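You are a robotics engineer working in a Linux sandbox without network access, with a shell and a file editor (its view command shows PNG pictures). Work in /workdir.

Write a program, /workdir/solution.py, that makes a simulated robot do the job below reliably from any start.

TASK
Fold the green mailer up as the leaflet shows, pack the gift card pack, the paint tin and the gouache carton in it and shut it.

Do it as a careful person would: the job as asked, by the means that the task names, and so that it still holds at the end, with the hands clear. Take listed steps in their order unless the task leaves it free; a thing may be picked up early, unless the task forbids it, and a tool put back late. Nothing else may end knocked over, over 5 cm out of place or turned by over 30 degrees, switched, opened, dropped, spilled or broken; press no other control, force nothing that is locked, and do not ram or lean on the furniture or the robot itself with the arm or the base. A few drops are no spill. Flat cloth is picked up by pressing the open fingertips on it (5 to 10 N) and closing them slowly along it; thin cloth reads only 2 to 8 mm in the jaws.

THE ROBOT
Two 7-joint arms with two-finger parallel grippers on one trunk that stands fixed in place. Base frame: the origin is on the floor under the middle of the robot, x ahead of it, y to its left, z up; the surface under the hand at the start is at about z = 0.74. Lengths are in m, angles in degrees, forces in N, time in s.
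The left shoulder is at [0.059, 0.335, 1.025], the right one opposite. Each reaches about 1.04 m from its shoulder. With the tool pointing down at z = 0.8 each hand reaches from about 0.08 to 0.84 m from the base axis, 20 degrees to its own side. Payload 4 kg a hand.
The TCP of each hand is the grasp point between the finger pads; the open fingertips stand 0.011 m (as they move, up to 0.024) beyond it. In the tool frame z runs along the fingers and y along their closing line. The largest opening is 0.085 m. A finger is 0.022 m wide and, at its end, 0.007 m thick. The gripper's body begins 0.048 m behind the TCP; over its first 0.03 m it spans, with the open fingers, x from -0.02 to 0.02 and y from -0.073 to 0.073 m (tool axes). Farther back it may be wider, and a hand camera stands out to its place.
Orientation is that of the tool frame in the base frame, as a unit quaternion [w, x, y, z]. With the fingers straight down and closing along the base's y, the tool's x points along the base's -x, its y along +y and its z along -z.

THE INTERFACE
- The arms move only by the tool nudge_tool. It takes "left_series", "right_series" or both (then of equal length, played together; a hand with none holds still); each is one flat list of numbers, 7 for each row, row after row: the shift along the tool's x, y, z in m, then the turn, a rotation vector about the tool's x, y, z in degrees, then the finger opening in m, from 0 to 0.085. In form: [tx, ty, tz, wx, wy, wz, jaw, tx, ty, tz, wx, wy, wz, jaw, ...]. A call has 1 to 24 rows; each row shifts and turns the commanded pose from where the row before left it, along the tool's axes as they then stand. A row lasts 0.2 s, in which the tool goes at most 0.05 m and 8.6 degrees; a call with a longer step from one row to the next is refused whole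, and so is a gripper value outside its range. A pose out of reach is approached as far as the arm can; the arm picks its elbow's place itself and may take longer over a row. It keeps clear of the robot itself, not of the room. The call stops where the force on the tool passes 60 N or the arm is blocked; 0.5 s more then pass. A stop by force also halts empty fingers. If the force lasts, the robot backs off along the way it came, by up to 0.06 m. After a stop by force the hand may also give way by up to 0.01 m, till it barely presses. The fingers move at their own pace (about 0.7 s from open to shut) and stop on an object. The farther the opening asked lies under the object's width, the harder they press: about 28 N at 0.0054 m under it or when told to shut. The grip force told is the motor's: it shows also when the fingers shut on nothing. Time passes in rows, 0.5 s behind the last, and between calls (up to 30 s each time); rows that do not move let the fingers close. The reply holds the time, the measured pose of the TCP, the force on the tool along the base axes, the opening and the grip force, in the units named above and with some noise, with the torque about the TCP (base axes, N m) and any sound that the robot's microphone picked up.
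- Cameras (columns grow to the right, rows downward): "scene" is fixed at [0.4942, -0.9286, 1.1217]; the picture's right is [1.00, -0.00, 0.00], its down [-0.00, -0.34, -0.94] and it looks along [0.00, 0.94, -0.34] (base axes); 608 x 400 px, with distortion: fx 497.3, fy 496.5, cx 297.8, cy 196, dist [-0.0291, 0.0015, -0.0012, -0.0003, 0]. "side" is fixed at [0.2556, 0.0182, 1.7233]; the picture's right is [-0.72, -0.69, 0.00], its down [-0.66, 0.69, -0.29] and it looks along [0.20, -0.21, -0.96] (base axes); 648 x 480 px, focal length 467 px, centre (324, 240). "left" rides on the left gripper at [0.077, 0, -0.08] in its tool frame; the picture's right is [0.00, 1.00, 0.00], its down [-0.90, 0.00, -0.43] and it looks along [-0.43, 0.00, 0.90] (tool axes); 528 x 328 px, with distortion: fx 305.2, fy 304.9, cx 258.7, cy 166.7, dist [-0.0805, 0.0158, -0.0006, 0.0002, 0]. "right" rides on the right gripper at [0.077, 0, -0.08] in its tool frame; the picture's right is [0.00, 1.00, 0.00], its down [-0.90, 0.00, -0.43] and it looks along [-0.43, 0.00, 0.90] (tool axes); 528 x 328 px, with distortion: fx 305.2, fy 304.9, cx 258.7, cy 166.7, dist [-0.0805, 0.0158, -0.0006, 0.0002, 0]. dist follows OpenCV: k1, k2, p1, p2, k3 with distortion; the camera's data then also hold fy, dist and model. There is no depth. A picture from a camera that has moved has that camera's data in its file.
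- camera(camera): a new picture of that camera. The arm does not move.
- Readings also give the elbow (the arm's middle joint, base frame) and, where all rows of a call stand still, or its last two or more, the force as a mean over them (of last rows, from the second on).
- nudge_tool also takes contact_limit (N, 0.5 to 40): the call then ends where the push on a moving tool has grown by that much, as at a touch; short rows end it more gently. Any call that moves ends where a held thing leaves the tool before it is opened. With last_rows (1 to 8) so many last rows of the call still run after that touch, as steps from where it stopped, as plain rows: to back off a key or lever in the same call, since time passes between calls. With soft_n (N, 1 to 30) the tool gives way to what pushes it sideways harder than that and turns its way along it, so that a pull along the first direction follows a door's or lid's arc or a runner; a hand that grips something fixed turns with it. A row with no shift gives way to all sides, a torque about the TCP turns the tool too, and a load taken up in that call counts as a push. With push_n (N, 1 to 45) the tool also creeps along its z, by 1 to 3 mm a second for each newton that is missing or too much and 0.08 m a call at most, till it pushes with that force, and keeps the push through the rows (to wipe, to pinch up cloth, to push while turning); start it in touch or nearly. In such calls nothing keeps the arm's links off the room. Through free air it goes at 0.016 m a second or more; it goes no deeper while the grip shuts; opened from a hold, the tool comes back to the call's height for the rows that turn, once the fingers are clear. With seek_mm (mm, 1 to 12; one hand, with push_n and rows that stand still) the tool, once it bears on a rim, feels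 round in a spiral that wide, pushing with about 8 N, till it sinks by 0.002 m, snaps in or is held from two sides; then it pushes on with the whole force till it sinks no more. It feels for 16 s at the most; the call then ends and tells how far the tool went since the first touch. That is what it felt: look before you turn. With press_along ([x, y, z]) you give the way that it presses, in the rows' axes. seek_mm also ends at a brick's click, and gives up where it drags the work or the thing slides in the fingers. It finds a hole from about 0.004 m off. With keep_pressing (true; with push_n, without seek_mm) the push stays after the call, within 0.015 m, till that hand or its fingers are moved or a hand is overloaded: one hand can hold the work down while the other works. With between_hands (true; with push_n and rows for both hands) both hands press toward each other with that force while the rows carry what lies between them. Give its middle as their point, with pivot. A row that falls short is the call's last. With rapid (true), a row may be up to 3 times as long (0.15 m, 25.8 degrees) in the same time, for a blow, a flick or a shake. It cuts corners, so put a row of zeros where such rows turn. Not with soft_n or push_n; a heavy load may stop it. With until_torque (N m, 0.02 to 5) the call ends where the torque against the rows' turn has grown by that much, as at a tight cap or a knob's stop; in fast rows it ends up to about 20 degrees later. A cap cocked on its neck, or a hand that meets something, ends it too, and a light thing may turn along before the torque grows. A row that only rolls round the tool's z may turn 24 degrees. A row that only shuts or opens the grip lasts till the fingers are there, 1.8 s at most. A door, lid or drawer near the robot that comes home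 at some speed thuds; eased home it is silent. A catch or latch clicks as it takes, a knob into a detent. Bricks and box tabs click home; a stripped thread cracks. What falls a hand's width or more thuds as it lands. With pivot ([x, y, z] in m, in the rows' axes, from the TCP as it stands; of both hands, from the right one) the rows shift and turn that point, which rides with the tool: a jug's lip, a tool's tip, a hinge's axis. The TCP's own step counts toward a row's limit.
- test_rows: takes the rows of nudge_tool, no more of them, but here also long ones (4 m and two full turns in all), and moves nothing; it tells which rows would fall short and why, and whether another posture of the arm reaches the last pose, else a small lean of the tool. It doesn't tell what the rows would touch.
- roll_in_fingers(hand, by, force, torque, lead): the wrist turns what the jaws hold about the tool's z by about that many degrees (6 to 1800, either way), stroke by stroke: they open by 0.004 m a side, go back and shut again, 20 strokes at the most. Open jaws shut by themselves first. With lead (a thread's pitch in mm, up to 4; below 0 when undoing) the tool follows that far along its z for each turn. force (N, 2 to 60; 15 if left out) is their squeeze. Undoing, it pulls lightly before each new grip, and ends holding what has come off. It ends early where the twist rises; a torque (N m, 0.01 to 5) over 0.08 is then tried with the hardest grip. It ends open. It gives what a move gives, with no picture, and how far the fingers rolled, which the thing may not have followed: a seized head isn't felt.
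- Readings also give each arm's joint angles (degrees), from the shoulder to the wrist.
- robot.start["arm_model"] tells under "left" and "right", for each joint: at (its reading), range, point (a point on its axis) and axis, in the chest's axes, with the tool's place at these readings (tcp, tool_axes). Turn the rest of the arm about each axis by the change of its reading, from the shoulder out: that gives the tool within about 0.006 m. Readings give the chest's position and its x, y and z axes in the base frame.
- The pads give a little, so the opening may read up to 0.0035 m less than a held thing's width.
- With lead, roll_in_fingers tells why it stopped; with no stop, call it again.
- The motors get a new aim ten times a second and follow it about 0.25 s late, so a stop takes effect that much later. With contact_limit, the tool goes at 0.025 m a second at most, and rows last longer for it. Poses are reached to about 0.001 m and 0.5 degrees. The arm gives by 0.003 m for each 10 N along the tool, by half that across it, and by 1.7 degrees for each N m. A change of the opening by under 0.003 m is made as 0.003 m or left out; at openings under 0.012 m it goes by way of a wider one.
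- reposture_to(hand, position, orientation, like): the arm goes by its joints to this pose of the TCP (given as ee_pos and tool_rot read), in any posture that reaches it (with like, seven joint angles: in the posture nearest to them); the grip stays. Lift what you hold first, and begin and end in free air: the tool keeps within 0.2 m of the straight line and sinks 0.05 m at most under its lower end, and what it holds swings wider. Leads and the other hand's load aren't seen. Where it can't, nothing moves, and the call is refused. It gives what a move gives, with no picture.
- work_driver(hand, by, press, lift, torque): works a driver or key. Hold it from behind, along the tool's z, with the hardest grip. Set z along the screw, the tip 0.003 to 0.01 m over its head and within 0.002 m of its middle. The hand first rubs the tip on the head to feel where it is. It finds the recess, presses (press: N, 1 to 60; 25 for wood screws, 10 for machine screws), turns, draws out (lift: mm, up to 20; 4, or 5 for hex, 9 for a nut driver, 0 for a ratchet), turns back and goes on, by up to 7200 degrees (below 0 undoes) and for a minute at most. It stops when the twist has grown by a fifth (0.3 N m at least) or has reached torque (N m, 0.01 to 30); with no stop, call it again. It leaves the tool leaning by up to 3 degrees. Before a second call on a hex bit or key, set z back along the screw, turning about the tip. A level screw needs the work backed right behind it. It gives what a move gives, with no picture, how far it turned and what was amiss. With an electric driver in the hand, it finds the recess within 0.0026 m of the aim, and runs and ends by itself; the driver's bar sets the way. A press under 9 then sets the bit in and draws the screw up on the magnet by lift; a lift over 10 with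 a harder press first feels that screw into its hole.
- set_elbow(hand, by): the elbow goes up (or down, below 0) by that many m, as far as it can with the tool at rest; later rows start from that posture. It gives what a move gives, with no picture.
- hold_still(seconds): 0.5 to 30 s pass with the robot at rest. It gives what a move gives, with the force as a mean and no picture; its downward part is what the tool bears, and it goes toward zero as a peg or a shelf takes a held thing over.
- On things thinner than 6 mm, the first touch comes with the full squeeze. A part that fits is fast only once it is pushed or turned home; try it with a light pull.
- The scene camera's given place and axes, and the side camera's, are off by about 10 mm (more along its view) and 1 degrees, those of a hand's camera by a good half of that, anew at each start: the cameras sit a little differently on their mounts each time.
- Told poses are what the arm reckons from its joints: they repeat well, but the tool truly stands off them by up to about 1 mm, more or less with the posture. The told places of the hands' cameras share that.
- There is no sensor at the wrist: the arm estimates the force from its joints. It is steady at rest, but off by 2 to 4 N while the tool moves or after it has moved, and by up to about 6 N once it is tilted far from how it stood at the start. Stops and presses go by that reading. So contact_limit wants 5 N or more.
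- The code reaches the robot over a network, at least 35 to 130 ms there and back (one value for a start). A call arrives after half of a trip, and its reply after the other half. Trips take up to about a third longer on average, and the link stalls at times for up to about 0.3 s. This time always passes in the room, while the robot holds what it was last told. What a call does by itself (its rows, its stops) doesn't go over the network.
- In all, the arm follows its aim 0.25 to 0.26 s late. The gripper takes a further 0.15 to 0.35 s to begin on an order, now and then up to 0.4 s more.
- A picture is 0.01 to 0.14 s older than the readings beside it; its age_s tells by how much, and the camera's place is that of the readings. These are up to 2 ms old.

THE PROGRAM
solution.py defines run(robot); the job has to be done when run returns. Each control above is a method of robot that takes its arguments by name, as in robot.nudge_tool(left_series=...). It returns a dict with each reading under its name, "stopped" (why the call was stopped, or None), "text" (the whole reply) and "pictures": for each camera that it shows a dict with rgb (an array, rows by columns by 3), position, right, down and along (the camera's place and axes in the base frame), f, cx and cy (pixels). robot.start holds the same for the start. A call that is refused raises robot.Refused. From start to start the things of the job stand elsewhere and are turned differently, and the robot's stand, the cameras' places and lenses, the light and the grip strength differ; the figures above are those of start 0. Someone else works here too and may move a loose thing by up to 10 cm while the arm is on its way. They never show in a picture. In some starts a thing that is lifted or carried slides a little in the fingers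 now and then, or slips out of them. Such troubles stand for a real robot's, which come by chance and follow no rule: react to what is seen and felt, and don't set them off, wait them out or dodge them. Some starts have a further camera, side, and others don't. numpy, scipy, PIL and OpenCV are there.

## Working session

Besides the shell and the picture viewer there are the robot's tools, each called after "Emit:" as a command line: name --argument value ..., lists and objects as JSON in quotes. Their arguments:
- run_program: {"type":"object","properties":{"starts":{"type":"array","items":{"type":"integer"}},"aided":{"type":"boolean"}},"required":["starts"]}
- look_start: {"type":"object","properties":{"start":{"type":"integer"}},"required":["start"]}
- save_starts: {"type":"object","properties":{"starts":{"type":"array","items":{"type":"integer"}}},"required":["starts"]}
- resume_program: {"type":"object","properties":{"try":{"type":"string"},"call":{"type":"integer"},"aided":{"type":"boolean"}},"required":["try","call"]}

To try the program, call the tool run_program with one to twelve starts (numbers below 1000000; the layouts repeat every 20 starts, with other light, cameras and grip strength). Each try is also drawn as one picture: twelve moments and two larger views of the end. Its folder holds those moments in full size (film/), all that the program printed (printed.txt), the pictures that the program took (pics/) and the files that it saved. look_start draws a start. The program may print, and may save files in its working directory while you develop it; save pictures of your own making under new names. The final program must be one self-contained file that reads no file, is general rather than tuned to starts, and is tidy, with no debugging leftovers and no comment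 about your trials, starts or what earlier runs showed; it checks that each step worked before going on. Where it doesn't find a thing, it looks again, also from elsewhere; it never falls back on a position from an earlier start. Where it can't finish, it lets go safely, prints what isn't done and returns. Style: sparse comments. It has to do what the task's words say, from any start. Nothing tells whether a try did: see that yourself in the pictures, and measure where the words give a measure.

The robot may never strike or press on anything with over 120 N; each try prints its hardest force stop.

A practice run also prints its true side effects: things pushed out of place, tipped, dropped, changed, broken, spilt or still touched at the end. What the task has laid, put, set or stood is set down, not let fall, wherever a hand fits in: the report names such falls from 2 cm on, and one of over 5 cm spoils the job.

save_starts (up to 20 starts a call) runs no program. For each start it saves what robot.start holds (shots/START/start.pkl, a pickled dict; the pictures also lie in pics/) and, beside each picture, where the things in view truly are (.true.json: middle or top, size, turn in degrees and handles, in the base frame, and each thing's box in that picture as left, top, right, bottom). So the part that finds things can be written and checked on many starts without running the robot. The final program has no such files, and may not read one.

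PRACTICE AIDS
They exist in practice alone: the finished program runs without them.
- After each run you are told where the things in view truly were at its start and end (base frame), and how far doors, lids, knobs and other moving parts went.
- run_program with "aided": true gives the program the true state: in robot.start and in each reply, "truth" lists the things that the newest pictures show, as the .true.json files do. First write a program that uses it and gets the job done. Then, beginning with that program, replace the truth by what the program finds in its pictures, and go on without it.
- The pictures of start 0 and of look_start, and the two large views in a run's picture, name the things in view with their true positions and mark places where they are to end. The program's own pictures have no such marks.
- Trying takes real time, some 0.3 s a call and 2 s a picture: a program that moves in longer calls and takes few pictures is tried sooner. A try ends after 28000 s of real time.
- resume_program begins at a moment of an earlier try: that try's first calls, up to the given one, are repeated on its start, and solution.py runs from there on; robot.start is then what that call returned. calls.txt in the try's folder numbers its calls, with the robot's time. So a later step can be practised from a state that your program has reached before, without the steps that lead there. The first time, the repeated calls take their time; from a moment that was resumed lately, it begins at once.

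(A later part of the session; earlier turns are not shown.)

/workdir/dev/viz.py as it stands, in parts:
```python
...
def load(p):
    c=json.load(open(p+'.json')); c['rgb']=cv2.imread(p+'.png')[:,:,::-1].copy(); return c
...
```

View /workdir/runs/042_start4/film.png

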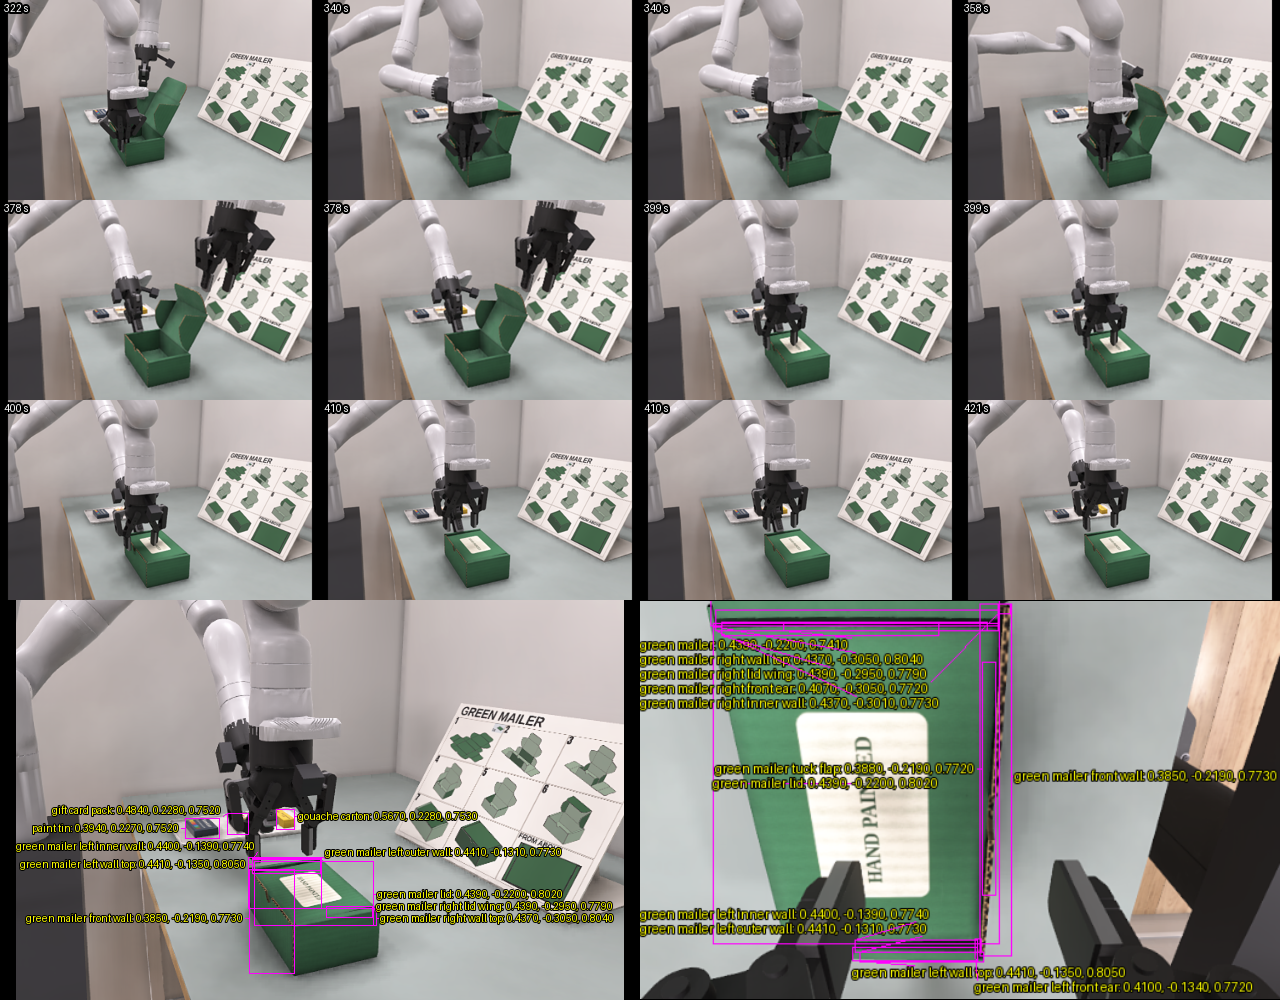

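```bash
cd /workdir; python3 - <<'E'
import json
t=json.load(open('shots/4/pics/000_side.true.json')); t=t if isinstance(t,list) else t['things']
for x in t:
    if 'wall' in x['name'] or 'ear' in x['name'] or 'wing' in x['name']: continue
    print(x)
E
cat dev/e12.py dev/e13.py 2>/dev/null; ls dev; cat dev/viz.py
```

```text
{'name': 'green mailer', 'centre': [0.453, -0.18, 0.741], 'size': [0.176, 0.108, 0.003], 'yaw': -98.0, 'tilt': 0, 'foot_top_z': [0.74, 0.743], 'box': [335, 198, 431, 272]}
{'name': 'gift card pack', 'centre': [0.484, 0.228, 0.752], 'size': [0.085, 0.054, 0.016], 'yaw': -92.0, 'tilt': 0, 'foot_top_z': [0.744, 0.76], 'box': [180, 299, 232, 345]}
{'name': 'green mailer inside', 'top': [0.457, -0.181, 0.743], 'size': [0.132, 0.081], 'yaw': -98.0}
{'name': 'paint tin', 'centre': [0.394, 0.227, 0.752], 'size': [0.072, 0.05, 0.017], 'yaw': -87.0, 'tilt': 0, 'foot_top_z': [0.744, 0.761], 'box': [205, 339, 251, 382]}
{'name': 'gouache carton', 'centre': [0.567, 0.228, 0.753], 'size': [0.092, 0.026, 0.019], 'yaw': -88.0, 'tilt': 0, 'foot_top_z': [0.744, 0.763], 'box': [163, 269, 211, 306]}
{'name': 'goods tray', 'centre': [0.479, 0.228, 0.745], 'size': [0.16, 0.28, 0.011], 'yaw': -90.0, 'tilt': 0, 'foot_top_z': [0.74, 0.751], 'box': [145, 250, 276, 407]}
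{'name': 'green mailer lid', 'centre': [0.621, -0.203, 0.741], 'moves': 'turns', 'axis': [-0.14, -0.99, 0.0], 'pivot': [0.569, -0.196, 0.741], 'now': -0.0, 'shut_open': [90.0, 0.0], 'box': [308, 142, 389, 203]}
def run(robot):
    g=Rig(robot); B=Frame(0.419,-0.212,-90)
    ear(g,B,1); ear(g,B,-1,z=30,lean=45); g.shot('scene')
    roll(g,B)
def run(robot):
    g=Rig(robot); B=Frame(0.42,-0.212,-90)
    def say(t):
        g.say(t,B,('right',)); print('      ',[g.T['right '+k]['now'] for k in ('outer wall','wall top','inner wall')])
    g.go(right=B.tool((84.6,-6,85),90,0,0,34)); g.go(right=B.tool((83,0,75),90,0,0,0)); g.say('above',B)
    for z in (67,65,63,61,59,57,54):
        g.go(right=B.tool((83,0,z),90,0,0,0),step=3); say(z)
    g.go(right=B.tool((83,0,80),90,0,0,0)); say('off'); g.shot('right')
dry.py
e0.py
e1.py
e10.py
e11.py
e12.py
e13.py
e14.py
e15.py
e16.py
e17.py
e18.py
e2.py
e3.py
e4.py
e5.py
e6.py
e7.py
e8.py
e9.py
f1.py
lib0.py
lib1.py
pole.py
viz.py
import cv2,json,numpy as np
def load(p):
    c=json.load(open(p+'.json')); c['rgb']=cv2.imread(p+'.png')[:,:,::-1].copy(); return c
def project(c,P):
    P=np.asarray(P,float); d=P-np.array(c['position'])
    z=d@np.array(c['along']); x=d@np.array(c['right'])/z; y=d@np.array(c['down'])/z
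    k1,k2,p1,p2,k3=c.get('dist',[0]*5); r2=x*x+y*y; k=1+k1*r2+k2*r2**2+k3*r2**3
    xd=x*k+2*p1*x*y+p2*(r2+2*x*x); yd=y*k+p1*(r2+2*y*y)+2*p2*x*y
    return np.stack([c['f']*xd+c['cx'],c.get('fy',c['f'])*yd+c['cy']],-1)
def rect(c,o,yaw,z,ur=(-.24,.24),vr=(-.14,.30),res=0.0004):
    u,v=np.meshgrid(np.arange(ur[0],ur[1],res),np.arange(vr[1],vr[0],-res))
    a=np.radians(yaw); P=np.stack([o[0]+u*np.cos(a)-v*np.sin(a),o[1]+u*np.sin(a)+v*np.cos(a),u*0+z],-1)
    q=project(c,P).astype(np.float32)
    return cv2.remap(c['rgb'],q[...,0],q[...,1],cv2.INTER_CUBIC)
```

```bash
cd /workdir; for r in 027 032 033 034 035; do echo == $r; cut -c1-210 runs/${r}_start4/printed.txt | head -60; done
```

```text
== 027
[2] t=65 148 | r [-2 13 37] e=[-2 4 5] F=[2 7 12] w=0.0 [0.415, -0.146, 0.741] -176 0 bw=138 fw=72 lbe=-2 l=-26 rbe=-2
[3] t=67 156 | r [-2 9 32] e=[-2 2 8] F=[1 4 18] w=0.0 [0.415, -0.146, 0.741] -176 0 bw=144 fw=72 lbe=-16 l=-35 rbe=-16
[4] t=69 164 | r [-2 6 29] e=[-2 2 10] F=[1 4 23] w=0.0 [0.415, -0.146, 0.741] -176 0 bw=149 fw=72 lbe=-28 l=-42 rbe=-28
[5] t=72 170 | r [-2 4 26] e=[-2 1 12] F=[1 4 26] w=0.0 [0.415, -0.146, 0.741] -176 0 bw=153 fw=73 lbe=-44 l=-48 rbe=-44
[6] t=74 175 | r [-2 2 19] e=[-2 -1 10] F=[0 1 21] w=0.0 [0.415, -0.146, 0.741] -176 0 bw=161 fw=73 lbe=-72 l=-59 rbe=-72
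[7] t=79 dwelt | l [-63 -68 35] e=[0 -3 -1] F=[-2 -3 0] w=3.2 | r [-2 2 19] e=[-2 -1 9] F=[0 1 20] w=0.0 [0.415, -0.146, 0.741] -176 0 bw=162 fw=73 lbe=-76 l=-60 rbe=-76
[9] t=83 rest | l [-62 -65 35] F=[0 1 0] w=2.8 | r [-1 87 46] F=[1 -2 0] w=0.0 [0.415, -0.151, 0.742] -175 0 bw=92 fw=72 lbe=-41 l=-30 rbe=-41
[10] t=84 end | l [-62 -54 37] F=[-1 0 0] w=2.8 | r [60 281 140] F=[0 -2 -1] w=0.0 [0.415, -0.15, 0.742] -175 0 bw=90 fw=90 lbe=-41 l=-30
[11] t=88 carried | l [-62 -55 37] F=[-1 2 1] w=2.8 | r [280 60 131] F=[-1 0 -2] w=0.0 [0.419, -0.212, 0.742] -90 1 bw=90 fw=90 lbe=-41 l=-30
[13] t=92 45.0 | r [124 39 35] e=[4 3 1] F=[2 6 1] w=0.0 [0.417, -0.212, 0.743] -91 1 bw=109 fw=91 low=1 rbe=19 row=-5 rwt=3
[14] t=94 90 | r [105 28 38] e=[15 10 4] F=[16 15 7] w=0.0 [0.411, -0.209, 0.746] -92 3 fw=92 low=3 l=-29 rbe=20 row=-11 rwt=8
[15] t=95 125 | r [89 31 39] e=[17 12 6] F=[18 17 10] w=0.0 [0.409, -0.207, 0.746] -92 3 fw=93 low=3 l=-29 rbe=20 row=-11 rwt=8
[16] t=96 140 | r [73 29 35] e=[10 6 1] F=[11 7 9] w=0.0 [0.411, -0.207, 0.742] -92 0 bw=133 fw=92 l=-45 rbe=-1 rwt=1
[17] t=98 dwelt | r [66 25 36] e=[3 3 2] F=[4 4 2] w=0.0 [0.413, -0.21, 0.741] -91 0 bw=137 fw=91 l=-50 rbe=-5 rwt=1
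[18] t=101 rest | r [152 19 84] F=[0 0 -1] w=0.0 [0.42, -0.211, 0.742] -90 0 bw=92 fw=89 rwt=1
[20] t=104 45.0 | r [121 -35 34] F=[0 -3 -1] w=0.0 [0.421, -0.21, 0.742] -89 0 bw=90 fw=89 lbe=-41 rfe=38 rwt=1
[21] t=106 90 | r [91 -17 34] F=[-1 -1 2] w=0.0 [0.421, -0.211, 0.742] -89 0 bw=90 fw=89 rfe=86 rwt=1
[22] t=107 125 | r [73 -17 34] F=[0 0 -1] w=0.0 [0.42, -0.211, 0.742] -90 1 bw=90 fw=89 rfe=122 rwt=1
[23] t=108 140 | r [64 -21 34] F=[0 2 0] w=0.0 [0.42, -0.211, 0.742] -90 1 bw=90 fw=89 rfe=139 rwt=1
[24] t=111 dwelt | r [64 -22 34] F=[-1 2 0] w=0.0 [0.42, -0.212, 0.742] -90 0 bw=89 fw=89 rfe=139 rwt=1
[25] t=113 rest | r [153 -19 83] F=[-1 1 -3] w=0.0 [0.42, -0.212, 0.742] -90 0 bw=89 fw=89 rfe=78 rwt=1
[28] t=116 rolled | l [-70 -53 44] e=[1 0 3] F=[2 1 4] w=3.2 | r [251 -6 20] F=[-1 1 -1] w=0.0 [0.42, -0.209, 0.757] -90 7 bw=88 fw=90 lbe=-41 low=3 lwt=4 rwt=1
   q [40.0, 46.1, -22.8, 89.6, 16.9, 39.8, 22.9] [-58.1, 66.0, -14.4, 83.5, -23.5, 78.4, 61.2]
[29] t=117 under | l [-70 -53 44] e=[1 0 3] F=[2 1 5] w=3.2 | r [192 -5 20] F=[-1 2 0] w=0.0 [0.42, -0.209, 0.757] -90 7 bw=88 fw=90 lbe=-41 low=3 lwt=4 rfe=78 row=2 rwt=1
[31] t=118 down | l [-64 -53 38] F=[-1 0 2] w=2.8 | r [191 -5 35] F=[-1 0 -2] w=0.0 [0.42, -0.214, 0.747] -90 3 bw=88 fw=89 lbe=-41 low=3 lwt=1 rfe=78 riw=14 row=3 rwt=23
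[32] t=119 (25, 41) | r [191 -5 54] F=[0 0 -2] w=0.0 [0.42, -0.214, 0.747] -90 3 bw=88 fw=90 lbe=-41 low=3 lwt=1 rfe=78 riw=13 row=3 rwt=35
[33] t=120 (40, 58) | r [172 -6 78] F=[0 0 -2] w=0.0 [0.42, -0.213, 0.746] -90 3 bw=88 fw=90 lbe=-41 low=3 lwt=1 rfe=78 riw=12 row=3 rwt=59
[34] t=122 (55, 77) | r [143 -5 98] F=[0 0 -2] w=0.0 [0.42, -0.213, 0.745] -90 2 bw=88 fw=90 low=2 lwt=1 rfe=78 rwt=28
[35] t=124 (70, 100) | r [108 -5 108] F=[-1 0 -2] w=0.0 [0.42, -0.213, 0.746] -90 3 bw=88 fw=90 low=3 lwt=1 rfe=78 rwt=28
[36] t=125 (82, 122) | r [86 -5 91] F=[-1 -1 -2] w=29.9 [0.42, -0.213, 0.746] -90 3 bw=88 fw=90 low=3 lwt=1 rfe=78 rwt=28
[37] t=127 (88, 142, 40, 50) | l [-65 -53 37] F=[1 -1 1] w=2.8 | r [75 -6 74] F=[-1 0 0] w=56.8 [0.42, -0.213, 0.746] -90 3 bw=88 fw=90 low=3 lwt=1 rfe=80 rwt=28
[38] t=129 (90, 162, 40, 47) | l [-65 -53 37] F=[0 0 1] w=2.8 | r [70 -5 65] F=[-1 -1 0] w=56.8 [0.42, -0.213, 0.746] -90 3 bw=88 fw=90 low=3 lwt=1 rfe=81 rwt=28
[39] t=130 (90, 185, 40, 43) | l [-65 -53 37] F=[1 0 1] w=2.8 | r [68 -5 55] F=[-1 1 1] w=52.0 [0.42, -0.213, 0.746] -90 3 bw=88 fw=90 low=3 lwt=1 rfe=82 rwt=28
[40] t=131 (90, 205, 40, 40) | l [-65 -53 37] F=[1 0 0] w=2.8 | r [70 -5 46] F=[-1 0 0] w=45.3 [0.42, -0.213, 0.746] -90 3 bw=88 fw=90 low=3 lwt=1 rfe=82 rwt=28
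[41] t=132 (90, 222, 40, 37) | l [-65 -53 37] F=[1 0 0] w=2.8 | r [72 -6 39] F=[0 0 0] w=38.0 [0.42, -0.213, 0.746] -90 3 bw=88 fw=90 low=3 lwt=1 rfe=83 rwt=28
[42] t=133 (90, 240, 40, 32) | l [-65 -53 37] F=[1 0 0] w=2.8 | r [77 -5 33] F=[0 1 0] w=29.2 [0.42, -0.213, 0.746] -90 3 bw=88 fw=90 low=3 lwt=1 rfe=84 rwt=28
[43] t=134 (90, 250, 40, 29) | l [-65 -53 37] F=[1 0 0] w=2.8 | r [80 -5 29] F=[1 1 1] w=23.2 [0.42, -0.213, 0.746] -90 3 bw=88 fw=90 low=3 lwt=1 rfe=84 rwt=28
[44] t=136 (90, 260, 40, 27) | l [-65 -53 37] F=[1 0 0] w=2.8 | r [82 -6 27] F=[-2 0 1] w=16.1 [0.42, -0.213, 0.746] -90 3 bw=88 fw=90 low=3 lwt=1 rfe=87 rwt=28
[45] t=137 9 | r [86 -6 27] F=[0 -1 1] w=8.5 [0.42, -0.213, 0.746] -90 3 bw=88 fw=90 low=3 lwt=1 rfe=85 rwt=28
[46] t=138 shut | r [86 -6 27] F=[-4 0 0] w=3.7 [0.419, -0.214, 0.745] -90 2 bw=88 fw=89 low=2 lwt=1 rfe=89 rwt=28
[49] t=140 pushed | r [85 -6 24] F=[-3 0 0] w=3.2 [0.42, -0.213, 0.744] -90 1 bw=88 fw=90 low=2 lwt=1 rfe=89 rwt=28
[50] t=141 open | r [86 -5 26] F=[0 -1 1] w=40.0 [0.42, -0.213, 0.745] -90 2 bw=88 fw=90 low=2 lwt=1 rfe=78 rwt=28
== 032
[2] t=165 above | l [-65 -54 37] F=[1 0 2] w=2.8 | r [82 1 75] F=[0 2 0] w=0.0 [0.42, -0.212, 0.742] -90 0 bw=84 fw=90 lwt=1 l=-30 rbe=90 riw=105 row=90 rwt=74
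[3] t=166 67 | r [82 2 67] F=[0 0 3] w=0.0 [0.42, -0.212, 0.742] -90 0 bw=84 fw=90 lwt=1 l=-30 rbe=90 riw=104 row=90 rwt=75
       [89.7, 74.9, 104.3]
[4] t=167 65 | r [82 1 67] F=[0 0 4] w=0.0 [0.42, -0.212, 0.742] -90 0 bw=84 fw=90 lwt=1 l=-30 rbe=89 riw=100 row=90 rwt=80
       [89.6, 79.8, 99.5]
   NOTE 5 ['heard: click, click']
[5] t=168 63 | r [82 2 66] e=[-1 2 3] F=[0 -1 8] w=0.0 [0.42, -0.212, 0.742] -90 0 bw=86 fw=90 lwt=1 l=-30 rbe=90 riw=99 row=90 rwt=80
       [89.6, 80.4, 98.9]
[6] t=169 61 | r [82 2 66] e=[-1 2 5] F=[-1 -3 14] w=0.0 [0.42, -0.212, 0.742] -90 0 bw=88 fw=90 lwt=1 l=-30 rbe=90 riw=99 row=90 rwt=80
       [89.6, 80.4, 98.9]
[7] t=169 59 | r [82 2 66] e=[-1 2 7] F=[-2 -3 17] w=0.0 [0.42, -0.212, 0.742] -90 0 bw=88 fw=90 lwt=1 l=-30 rbe=90 riw=98 row=90 rwt=82
       [89.6, 81.6, 98.0]
[8] t=170 57 | r [82 2 65] e=[-1 2 8] F=[-1 -4 22] w=0.0 [0.42, -0.212, 0.742] -90 0 bw=88 fw=90 lwt=1 l=-30 rbe=90 riw=93 row=90 rwt=87
       [90.1, 87.1, 93.3]
[9] t=171 54 | r [82 2 65] e=[-1 2 11] F=[-2 -4 26] w=0.0 [0.42, -0.212, 0.742] -90 0 bw=88 fw=90 lwt=1 l=-30 rbe=90 riw=86 row=90 rwt=94
       [89.6, 93.9, 86.5]
[10] t=172 off | r [83 2 80] F=[-1 0 -1] w=0.0 [0.42, -0.212, 0.742] -90 0 bw=88 fw=90 lwt=1 l=-30 rbe=90 riw=86 row=90 rwt=93
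       [89.6, 92.9, 86.4]
== 033
[2] t=175 clamp | l [-64 -54 37] F=[1 0 -1] w=2.8 | r [84 1 34] F=[0 0 1] w=9.7 [0.42, -0.212, 0.742] -90 0 bw=88 fw=90 lwt=1 l=-30 rbe=90 riw=88 row=90 rwt=93
[4] t=178 handed | l [-64 -54 97] F=[1 0 0] w=20.0 | r [84 1 34] F=[-1 -2 1] w=9.7 [0.42, -0.212, 0.742] -90 0 bw=88 fw=90 l=-30 rbe=90 riw=88 row=90 rwt=93
[5] t=179 carried | l [-152 -34 97] F=[1 0 0] w=20.0 | r [84 2 34] F=[-1 1 0] w=9.7 [0.4, -0.3, 0.742] -90 0 bw=88 fw=90 lwt=1 l=-30 rbe=90 riw=88 row=90 rwt=93
   q [1.2, 45.8, -49.0, 111.9, -30.6, 8.2, -2.4] [-3.2, 29.6, 8.1, 124.6, -9.2, 26.3, 18.5]
[8] t=190 140 | l [62 20 24] F=[-1 1 -2] w=0.0 [0.4, -0.3, 0.742] -90 0 bw=91 lbe=141 llw=-23 lwt=1 rbe=90 riw=88 row=90 rwt=93
[9] t=193 dwelt | l [62 20 24] F=[-1 1 -2] w=0.0 [0.4, -0.3, 0.742] -90 0 bw=91 lbe=141 llw=-23 lwt=1 rbe=90 riw=88 row=90 rwt=93
[10] t=195 rest | l [152 16 74] F=[-3 1 -2] w=0.0 [0.399, -0.3, 0.742] -90 0 bw=91 lbe=79 llw=-23 lwt=1 rbe=90 riw=88 row=90 rwt=93
[12] t=202 140 | l [62 -21 25] F=[-1 3 -1] w=0.0 [0.399, -0.3, 0.742] -90 0 bw=91 fw=90 lbe=79 lfe=141 lwt=1 rbe=90 riw=88 row=90 rwt=93
[13] t=206 dwelt | l [62 -21 25] F=[-1 3 -1] w=0.0 [0.399, -0.3, 0.742] -90 0 bw=91 fw=90 lbe=79 lfe=141 lwt=1 rbe=90 riw=88 row=90 rwt=93
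[14] t=208 rest | l [153 -17 74] F=[-3 2 -3] w=0.0 [0.399, -0.3, 0.742] -90 0 bw=91 fw=90 lfe=80 lwt=1 rbe=90 riw=88 row=90 rwt=93
[17] t=210 rolled | l [246 -6 20] F=[-3 2 -2] w=0.0 | r [-84 1 65] F=[1 2 0] w=9.7 [0.399, -0.3, 0.773] -90 0 bw=91 fw=90 lwt=1 l=-27 rbe=90 riw=88 row=90 rwt=93
   q [-22.8, 81.7, -59.3, 122.4, -5.9, -8.8, 10.9] [-1.8, 25.0, 9.7, 123.2, -7.6, 32.3, 16.8]
[18] t=212 under | l [196 -5 22] e=[6 1 2] F=[12 1 4] w=0.0 | r [-91 2 66] e=[-6 2 0] F=[-12 -1 1] w=9.9 [0.4, -0.308, 0.77] -90 3 bw=91 fw=90 liw=34 low=-20 lwt=23 l=-27 rbe=90 riw=89 row=90 rwt=91
[19] t=213 down | l [193 -5 38] e=[3 1 2] F=[3 3 2] w=0.0 | r [-89 2 35] e=[-4 2 1] F=[-8 -1 2] w=9.7 [0.4, -0.305, 0.742] -90 0 bw=91 fw=90 lfe=80 liw=33 lwt=18 l=-27 rbe=90 riw=89 row=90 rwt=91
[20] t=216 lead | l [108 -7 108] F=[-1 2 -2] w=0.0 [0.4, -0.3, 0.742] -90 0 bw=88 fw=89 lfe=86 liw=30 llw=-23 low=59 lwt=20 rbe=90 riw=89 row=90 rwt=92
[21] t=218 (82, 122) | l [86 -7 92] F=[-1 2 -2] w=29.9 [0.4, -0.3, 0.742] -90 0 bw=88 lbe=88 lfe=89 liw=25 llw=-23 low=81 lwt=17 rbe=90 riw=89 row=90 rwt=92
[22] t=220 (88, 142, 40, 50) | l [75 -7 74] F=[-1 2 -2] w=57.3 | r [-85 1 34] F=[-2 -1 2] w=9.7 [0.4, -0.3, 0.742] -90 0 bw=88 lbe=90 lfe=90 liw=28 llw=-23 low=90 lwt=20 rbe=90 riw=89 row=90 rwt=92
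[23] t=221 (90, 162, 40, 47) | l [69 -6 67] F=[-1 1 1] w=57.3 | r [-85 2 34] F=[-1 0 0] w=9.7 [0.4, -0.3, 0.742] -90 0 bw=88 lbe=90 lfe=90 liw=34 llw=-23 low=90 lwt=34 rbe=90 riw=89 row=90 rwt=92
[24] t=223 (90, 185, 40, 43) | l [67 -7 56] F=[0 1 1] w=51.5 | r [-84 2 34] F=[0 1 0] w=9.7 [0.4, -0.3, 0.742] -90 0 fw=89 lbe=90 lfe=90 liw=36 llw=-23 low=90 lwt=55 rbe=90 riw=89 row=90 rwt=92
[25] t=224 (90, 205, 40, 40) | l [68 -7 48] F=[-1 0 2] w=45.5 | r [-84 2 34] F=[0 2 2] w=9.7 [0.4, -0.3, 0.742] -90 0 bw=88 fw=89 lbe=90 lfe=90 liw=35 low=90 lwt=74 rbe=90 riw=89 row=90 rwt=92
[26] t=225 (90, 222, 40, 37) | l [71 -7 40] F=[1 0 4] w=36.3 | r [-85 2 34] F=[1 1 2] w=9.7 [0.4, -0.3, 0.742] -90 0 bw=88 fw=89 lbe=90 lfe=90 liw=34 low=90 lwt=94 rbe=90 riw=89 row=90 rwt=92
[27] t=227 (90, 240, 40, 32) | l [76 -7 33] F=[-1 0 3] w=29.7 | r [-85 1 34] F=[-1 3 0] w=9.7 [0.4, -0.3, 0.742] -90 0 bw=88 fw=89 lbe=90 lfe=90 liw=48 low=90 lwt=99 rbe=90 riw=89 row=90 rwt=91
[28] t=228 (90, 250, 40, 29) | l [79 -6 30] F=[0 0 3] w=23.9 | r [-85 1 34] F=[-2 1 1] w=9.7 [0.4, -0.301, 0.742] -90 0 bw=88 fw=89 lbe=90 lfe=90 liw=59 low=90 lwt=99 rbe=90 riw=89 row=90 rwt=91
[29] t=230 (74, 27) | l [83 -7 29] F=[-6 1 3] w=23.7 [0.399, -0.297, 0.742] -90 0 bw=88 fw=89 lbe=90 lfe=90 liw=61 low=90 lwt=99 rbe=90 riw=89 row=90 rwt=91
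[30] t=231 (80, 24) | l [86 -7 29] e=[-6 -2 4] F=[-9 1 4] w=23.9 [0.399, -0.296, 0.742] -90 0 bw=88 fw=89 lbe=89 lfe=89 liw=64 low=89 lwt=98 rbe=90 riw=89 row=90 rwt=91
[31] t=233 (90, 22) | l [90 -8 29] e=[-11 -3 6] F=[-17 1 4] w=25.3 [0.398, -0.293, 0.742] -90 0 fw=89 lbe=89 lfe=89 liw=64 low=89 lwt=97 rbe=90 riw=89 row=90 rwt=91
[32] t=234 (91, 14) | l [90 -8 28] e=[-12 -3 13] F=[-16 -1 14] w=25.3 [0.398, -0.293, 0.741] -90 0 fw=89 lbe=89 lfe=89 liw=64 low=89 lwt=97 rbe=90 riw=89 row=90 rwt=91
[33] t=236 (91, 5) | l [88 -8 22] e=[-14 -2 16] F=[-15 -1 16] w=25.5 [0.398, -0.293, 0.741] -90 0 fw=89 lbe=89 lfe=89 liw=64 low=89 lwt=97 rbe=90 riw=89 row=90 rwt=91
[34] t=238 off | l [85 -7 30] F=[-3 0 -1] w=30.4 [0.4, -0.299, 0.742] -90 0 bw=88 fw=89 lbe=89 lfe=89 liw=67 low=89 lwt=92 rbe=90 riw=89 row=90 rwt=92
[35] t=239 above | l [83 -1 78] F=[-1 0 1] w=0.0 [0.4, -0.3, 0.742] -90 0 bw=88 lbe=85 lfe=85 liw=41 llw=-23 low=52 lwt=64 rbe=90 riw=89 row=90 rwt=91
[36] t=242 63 | l [83 -1 66] e=[0 -1 3] F=[-1 -1 4] w=0.0 [0.4, -0.3, 0.742] -90 0 bw=88 lbe=85 lfe=85 liw=46 llw=-23 low=48 lwt=73 rbe=90 riw=89 row=90 rwt=91
[37] t=243 55 | l [82 0 65] e=[-1 0 10] F=[2 -3 15] w=0.0 [0.4, -0.3, 0.741] -90 0 bw=88 lbe=86 lfe=86 liw=48 llw=-23 low=49 lwt=70 rbe=90 riw=89 row=90 rwt=91
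[38] t=244 off | l [83 0 80] F=[-1 0 -1] w=0.0 [0.4, -0.3, 0.742] -90 0 bw=88 lbe=85 lfe=85 liw=41 llw=-23 low=49 lwt=64 rbe=90 riw=89 row=90 rwt=91
== 034
[2] t=210 rolled | l [246 -6 20] F=[-3 2 -2] w=0.0 | r [-91 1 34] F=[1 2 0] w=9.7 [0.4, -0.302, 0.758] -90 11 bw=91 fw=90 lwt=1 l=-27 rbe=90 riw=88 row=90 rwt=93
   q [-22.9, 82.0, -59.3, 122.1, -5.9, -8.3, 10.9] [-22.5, 31.9, -3.0, 121.5, -17.0, 31.5, 34.5]
[3] t=212 under | l [190 -6 19] F=[-2 1 -2] w=0.0 | r [-91 1 34] F=[1 -2 2] w=9.7 [0.4, -0.302, 0.758] -90 11 bw=91 fw=90 lwt=1 l=-27 rbe=90 riw=88 row=90 rwt=93
[4] t=213 down | l [191 -6 35] F=[-2 2 -4] w=0.0 | r [-84 1 34] F=[-1 1 2] w=9.7 [0.4, -0.299, 0.744] -90 1 bw=90 fw=90 lfe=80 liw=8 low=16 lwt=9 l=-27 rbe=90 riw=88 row=90 rwt=93
[5] t=216 lead | l [108 -7 108] F=[-1 2 -3] w=0.0 [0.4, -0.3, 0.742] -90 0 bw=88 lbe=88 lfe=88 liw=6 llw=-23 low=76 lwt=7 rbe=90 riw=88 row=90 rwt=92
[6] t=218 (82, 122) | l [86 -7 92] F=[0 2 -2] w=29.9 [0.4, -0.3, 0.742] -90 0 bw=88 lbe=90 lfe=90 liw=9 llw=-23 low=90 lwt=10 rbe=90 riw=88 row=90 rwt=92
[7] t=220 (88, 142, 40, 50) | l [75 -7 74] F=[-1 2 -1] w=57.3 | r [-85 1 34] F=[-2 -1 1] w=9.7 [0.399, -0.3, 0.742] -90 0 bw=88 lbe=90 lfe=90 liw=14 llw=-23 low=90 lwt=32 rbe=90 riw=88 row=90 rwt=92
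[8] t=221 (90, 162, 40, 47) | l [69 -7 67] F=[-1 0 1] w=57.3 | r [-85 1 34] F=[-1 1 2] w=9.7 [0.4, -0.3, 0.742] -90 0 bw=89 lbe=90 lfe=90 liw=12 llw=-23 low=90 lwt=53 rbe=90 riw=88 row=90 rwt=92
[9] t=223 (90, 185, 40, 43) | l [67 -6 56] F=[-1 2 1] w=52.4 | r [-84 1 34] F=[0 0 4] w=9.7 [0.4, -0.3, 0.742] -90 0 fw=89 lbe=90 lfe=90 liw=11 llw=-23 low=90 lwt=77 rbe=90 riw=88 row=90 rwt=92
[10] t=224 (90, 205, 40, 40) | l [68 -7 47] F=[-1 1 2] w=45.5 | r [-84 1 34] F=[1 1 2] w=9.7 [0.4, -0.3, 0.742] -90 0 bw=89 fw=89 lbe=90 lfe=90 liw=10 low=90 lwt=96 rbe=90 riw=88 row=90 rwt=92
[11] t=225 (90, 222, 40, 37) | l [71 -7 42] F=[1 0 5] w=36.8 | r [-85 1 34] F=[0 0 0] w=9.7 [0.4, -0.3, 0.742] -90 0 bw=89 fw=89 lbe=90 lfe=90 liw=26 low=90 lwt=99 rbe=90 riw=88 row=90 rwt=92
[12] t=227 (90, 240, 40, 32) | l [76 -6 34] F=[-1 1 3] w=29.9 | r [-84 1 34] F=[0 1 1] w=9.7 [0.4, -0.3, 0.742] -90 0 bw=89 fw=89 lbe=90 lfe=90 liw=46 low=90 lwt=99 rbe=90 riw=88 row=90 rwt=92
   STOP 13 stopped in row 3 (left hand): the held thing left the tool; the commanded pose is now the measured one
[13] t=229 (67, 28.5) | l [79 -7 29] F=[-1 -1 2] w=24.8 [0.4, -0.3, 0.742] -90 0 bw=89 fw=89 lbe=90 lfe=90 liw=59 low=90 lwt=99 rbe=90 riw=88 row=90 rwt=92
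[14] t=230 (72, 30.5) | l [82 -7 31] F=[-5 0 0] w=23.2 [0.4, -0.298, 0.743] -90 1 bw=89 fw=89 lbe=89 lfe=89 liw=62 low=89 lwt=98 rbe=90 riw=88 row=90 rwt=92
   STOP 15 stopped in row 3 (left hand): the held thing left the tool; the commanded pose is now the measured one
[15] t=232 (77, 32) | l [85 -7 33] F=[-2 1 -1] w=22.1 [0.399, -0.296, 0.742] -90 1 bw=89 fw=89 lbe=89 lfe=89 liw=63 low=89 lwt=98 rbe=90 riw=88 row=90 rwt=92
[16] t=234 (83, 33) | l [90 -7 36] e=[-5 -2 2] F=[-8 0 -1] w=23.9 [0.399, -0.293, 0.743] -90 1 fw=89 lbe=89 lfe=89 liw=63 low=89 lwt=98 rbe=90 riw=88 row=90 rwt=92
[17] t=235 (90, 33) | l [93 -8 37] e=[-8 -2 3] F=[-15 0 -2] w=24.8 [0.398, -0.29, 0.744] -90 1 fw=89 lbe=89 lfe=89 liw=63 low=89 lwt=98 rbe=90 riw=88 row=90 rwt=92
[18] t=236 (91, 24) | l [93 -8 32] e=[-9 -2 8] F=[-13 -2 5] w=24.8 [0.399, -0.29, 0.742] -90 0 fw=89 lbe=89 lfe=89 liw=64 low=89 lwt=98 rbe=90 riw=88 row=90 rwt=92
[19] t=238 (91, 14) | l [92 -7 28] e=[-11 -1 13] F=[-14 -2 13] w=24.8 [0.399, -0.291, 0.741] -90 0 fw=89 lbe=89 lfe=89 liw=64 low=89 lwt=98 rbe=90 riw=88 row=90 rwt=92
[20] t=240 off | l [85 -6 30] F=[-4 -1 0] w=29.9 [0.399, -0.296, 0.742] -90 0 bw=89 fw=89 lbe=89 lfe=89 liw=58 low=89 lwt=96 rbe=90 riw=88 row=90 rwt=92
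[21] t=242 above | l [83 0 79] F=[-2 0 0] w=0.0 [0.399, -0.297, 0.742] -90 0 bw=89 lbe=86 lfe=86 liw=39 llw=-23 low=52 lwt=65 rbe=90 riw=88 row=90 rwt=92
[22] t=244 63 | l [83 0 66] e=[0 0 3] F=[-1 0 4] w=0.0 [0.399, -0.297, 0.742] -90 0 bw=89 lbe=85 lfe=85 liw=44 llw=-23 low=50 lwt=74 rbe=90 riw=88 row=90 rwt=92
[23] t=245 55 | l [82 0 66] e=[-1 0 11] F=[2 -1 15] w=0.0 [0.399, -0.297, 0.742] -90 0 bw=89 lbe=86 lfe=86 liw=49 llw=-23 low=50 lwt=70 rbe=90 riw=88 row=90 rwt=92
[24] t=247 off | l [82 1 82] F=[-1 -1 0] w=0.0 [0.399, -0.297, 0.742] -90 0 bw=89 lbe=85 lfe=85 liw=40 llw=-23 low=50 lwt=65 rbe=90 riw=88 row=90 rwt=92
== 035
[2] t=211 rolled | l [246 -7 20] F=[-3 2 -2] w=0.0 | r [-91 2 34] F=[1 1 2] w=9.7 [0.4, -0.302, 0.758] -90 11 bw=91 fw=90 lwt=1 l=-27 rfe=90 riw=88 row=90 rwt=93
   q [-23.0, 81.9, -59.3, 122.2, -6.0, -8.4, 10.9] [-22.3, 31.8, -2.9, 121.5, -16.9, 31.4, 34.2]
[3] t=212 under | l [190 -6 19] F=[-2 1 -1] w=0.0 | r [-91 1 34] F=[2 0 3] w=9.7 [0.4, -0.302, 0.758] -90 11 bw=91 fw=90 lwt=1 l=-27 rfe=90 riw=88 row=90 rwt=93
[4] t=213 down | l [191 -7 36] F=[-3 2 -4] w=0.0 | r [-84 1 34] F=[0 0 1] w=9.7 [0.4, -0.299, 0.744] -90 2 bw=90 fw=90 lfe=80 liw=8 low=16 lwt=9 rfe=90 riw=88 row=90 rwt=93
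[5] t=216 lead | l [107 -7 108] F=[-1 1 -3] w=0.0 [0.4, -0.3, 0.742] -90 0 bw=88 lfe=88 liw=6 llw=-23 low=76 lwt=7 rfe=90 riw=88 row=90 rwt=92
[6] t=218 (82, 122) | l [85 -6 91] F=[0 2 -2] w=29.9 [0.4, -0.3, 0.742] -90 0 lbe=90 lfe=90 liw=9 llw=-23 low=90 lwt=11 rfe=90 riw=88 row=90 rwt=92
[7] t=220 (88, 142, 40, 50) | l [75 -7 74] F=[-2 2 0] w=57.3 | r [-84 1 34] F=[0 1 0] w=9.7 [0.399, -0.3, 0.742] -90 0 lbe=90 lfe=90 liw=14 llw=-23 low=90 lwt=32 rfe=90 riw=88 row=90 rwt=92
[8] t=221 (90, 162, 40, 47) | l [69 -6 66] F=[-1 0 1] w=57.3 | r [-84 2 34] F=[-1 1 2] w=9.7 [0.4, -0.3, 0.742] -90 0 lbe=90 lfe=90 liw=12 llw=-23 low=90 lwt=54 rfe=90 riw=88 row=90 rwt=92
[9] t=223 (90, 185, 40, 43) | l [66 -6 56] F=[0 1 1] w=52.4 | r [-84 2 34] F=[0 0 0] w=9.7 [0.4, -0.3, 0.742] -90 0 fw=89 lbe=90 lfe=90 liw=11 low=90 lwt=76 rfe=90 riw=88 row=90 rwt=92
[10] t=224 (90, 205, 40, 40) | l [68 -7 48] F=[0 0 2] w=45.5 | r [-84 2 34] F=[0 2 1] w=9.7 [0.4, -0.3, 0.742] -90 0 fw=89 lbe=90 lfe=90 liw=10 low=90 lwt=97 rfe=90 riw=88 row=90 rwt=92
[11] t=225 (90, 222, 42, 35) | l [70 -6 39] F=[0 0 4] w=39.6 | r [-84 2 34] F=[1 2 0] w=9.7 [0.4, -0.3, 0.742] -90 0 fw=89 lbe=90 lfe=90 liw=25 low=90 lwt=99 rfe=90 riw=88 row=90 rwt=92
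[12] t=226 (90, 235, 48, 24) | l [72 -6 28] F=[-1 1 4] w=36.3 | r [-84 1 34] F=[0 0 2] w=9.7 [0.4, -0.3, 0.742] -90 0 fw=89 lbe=90 lfe=90 liw=41 low=90 lwt=99 rfe=90 riw=88 row=90 rwt=92
[13] t=228 (90, 245, 52, 16) | l [75 -6 18] F=[-1 0 2] w=30.8 | r [-84 1 34] F=[0 0 2] w=9.7 [0.4, -0.3, 0.742] -90 0 fw=89 lbe=90 lfe=90 liw=54 low=90 lwt=99 rfe=90 riw=88 row=90 rwt=92
[14] t=229 22 | l [78 -6 18] e=[0 0 3] F=[0 0 6] w=22.8 | r [-85 2 34] F=[-2 1 1] w=9.7 [0.4, -0.3, 0.742] -90 0 fw=89 lbe=89 lfe=89 liw=72 low=89 lwt=91 rfe=90 riw=88 row=90 rwt=92
[15] t=231 16 | l [84 -6 18] e=[3 0 3] F=[5 -1 7] w=9.2 | r [-85 2 34] F=[-2 1 0] w=9.7 [0.4, -0.301, 0.742] -90 0 fw=89 lbe=90 lfe=90 liw=110 low=90 lwt=70 rfe=90 riw=88 row=90 rwt=92
[16] t=232 10 | l [84 -6 18] e=[0 0 3] F=[1 1 7] w=9.2 | r [-85 2 34] F=[-2 0 1] w=9.7 [0.4, -0.301, 0.742] -90 0 fw=89 lbe=90 lfe=90 liw=109 low=90 lwt=71 rfe=90 riw=88 row=90 rwt=92
[17] t=233 (88, 17) | l [97 -7 18] F=[-6 -1 -2] w=25.3 [0.399, -0.296, 0.743] -90 1 bw=89 lbe=90 lfe=90 liw=101 low=90 lwt=79 rfe=90 riw=88 row=90 rwt=92
[18] t=234 (90, 16) | l [98 -7 17] e=[-4 -1 0] F=[-8 -1 -1] w=25.5 [0.399, -0.296, 0.742] -90 0 bw=89 lbe=90 lfe=90 liw=101 low=90 lwt=79 rfe=90 riw=88 row=90 rwt=92
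   NOTE 19 ['heard: click, click']
[19] t=236 (91, 5) | l [98 -7 10] e=[-5 -1 4] F=[-8 -1 4] w=25.5 [0.399, -0.296, 0.742] -90 0 bw=89 lbe=90 lfe=90 liw=100 low=90 lwt=80 rfe=90 riw=88 row=90 rwt=92
[20] t=237 off | l [85 -7 30] F=[-1 0 -2] w=30.4 [0.4, -0.3, 0.742] -90 0 fw=89 lbe=90 lfe=90 liw=99 low=90 lwt=81 rfe=90 riw=88 row=90 rwt=92
[21] t=239 above | l [83 -1 77] F=[0 -1 0] w=0.0 [0.4, -0.3, 0.742] -90 0 lbe=90 lfe=90 liw=99 llw=-23 low=90 lwt=81 rfe=90 riw=88 row=90 rwt=92
[22] t=241 63 | l [82 -1 66] e=[-1 -1 3] F=[-1 -2 4] w=0.0 [0.4, -0.3, 0.742] -90 0 lbe=90 lfe=90 liw=99 llw=-23 low=90 lwt=81 rfe=90 riw=88 row=90 rwt=92
[23] t=242 55 | l [82 -1 65] e=[-1 -1 10] F=[1 -3 14] w=0.0 [0.4, -0.3, 0.742] -90 0 lbe=90 lfe=90 liw=95 llw=-23 low=90 lwt=84 rfe=90 riw=88 row=90 rwt=92
[24] t=243 off | l [84 -1 79] F=[-1 0 -1] w=0.0 [0.4, -0.299, 0.742] -90 0 lbe=90 lfe=90 liw=95 llw=-23 low=90 lwt=85 rfe=90 riw=88 row=90 rwt=92
```

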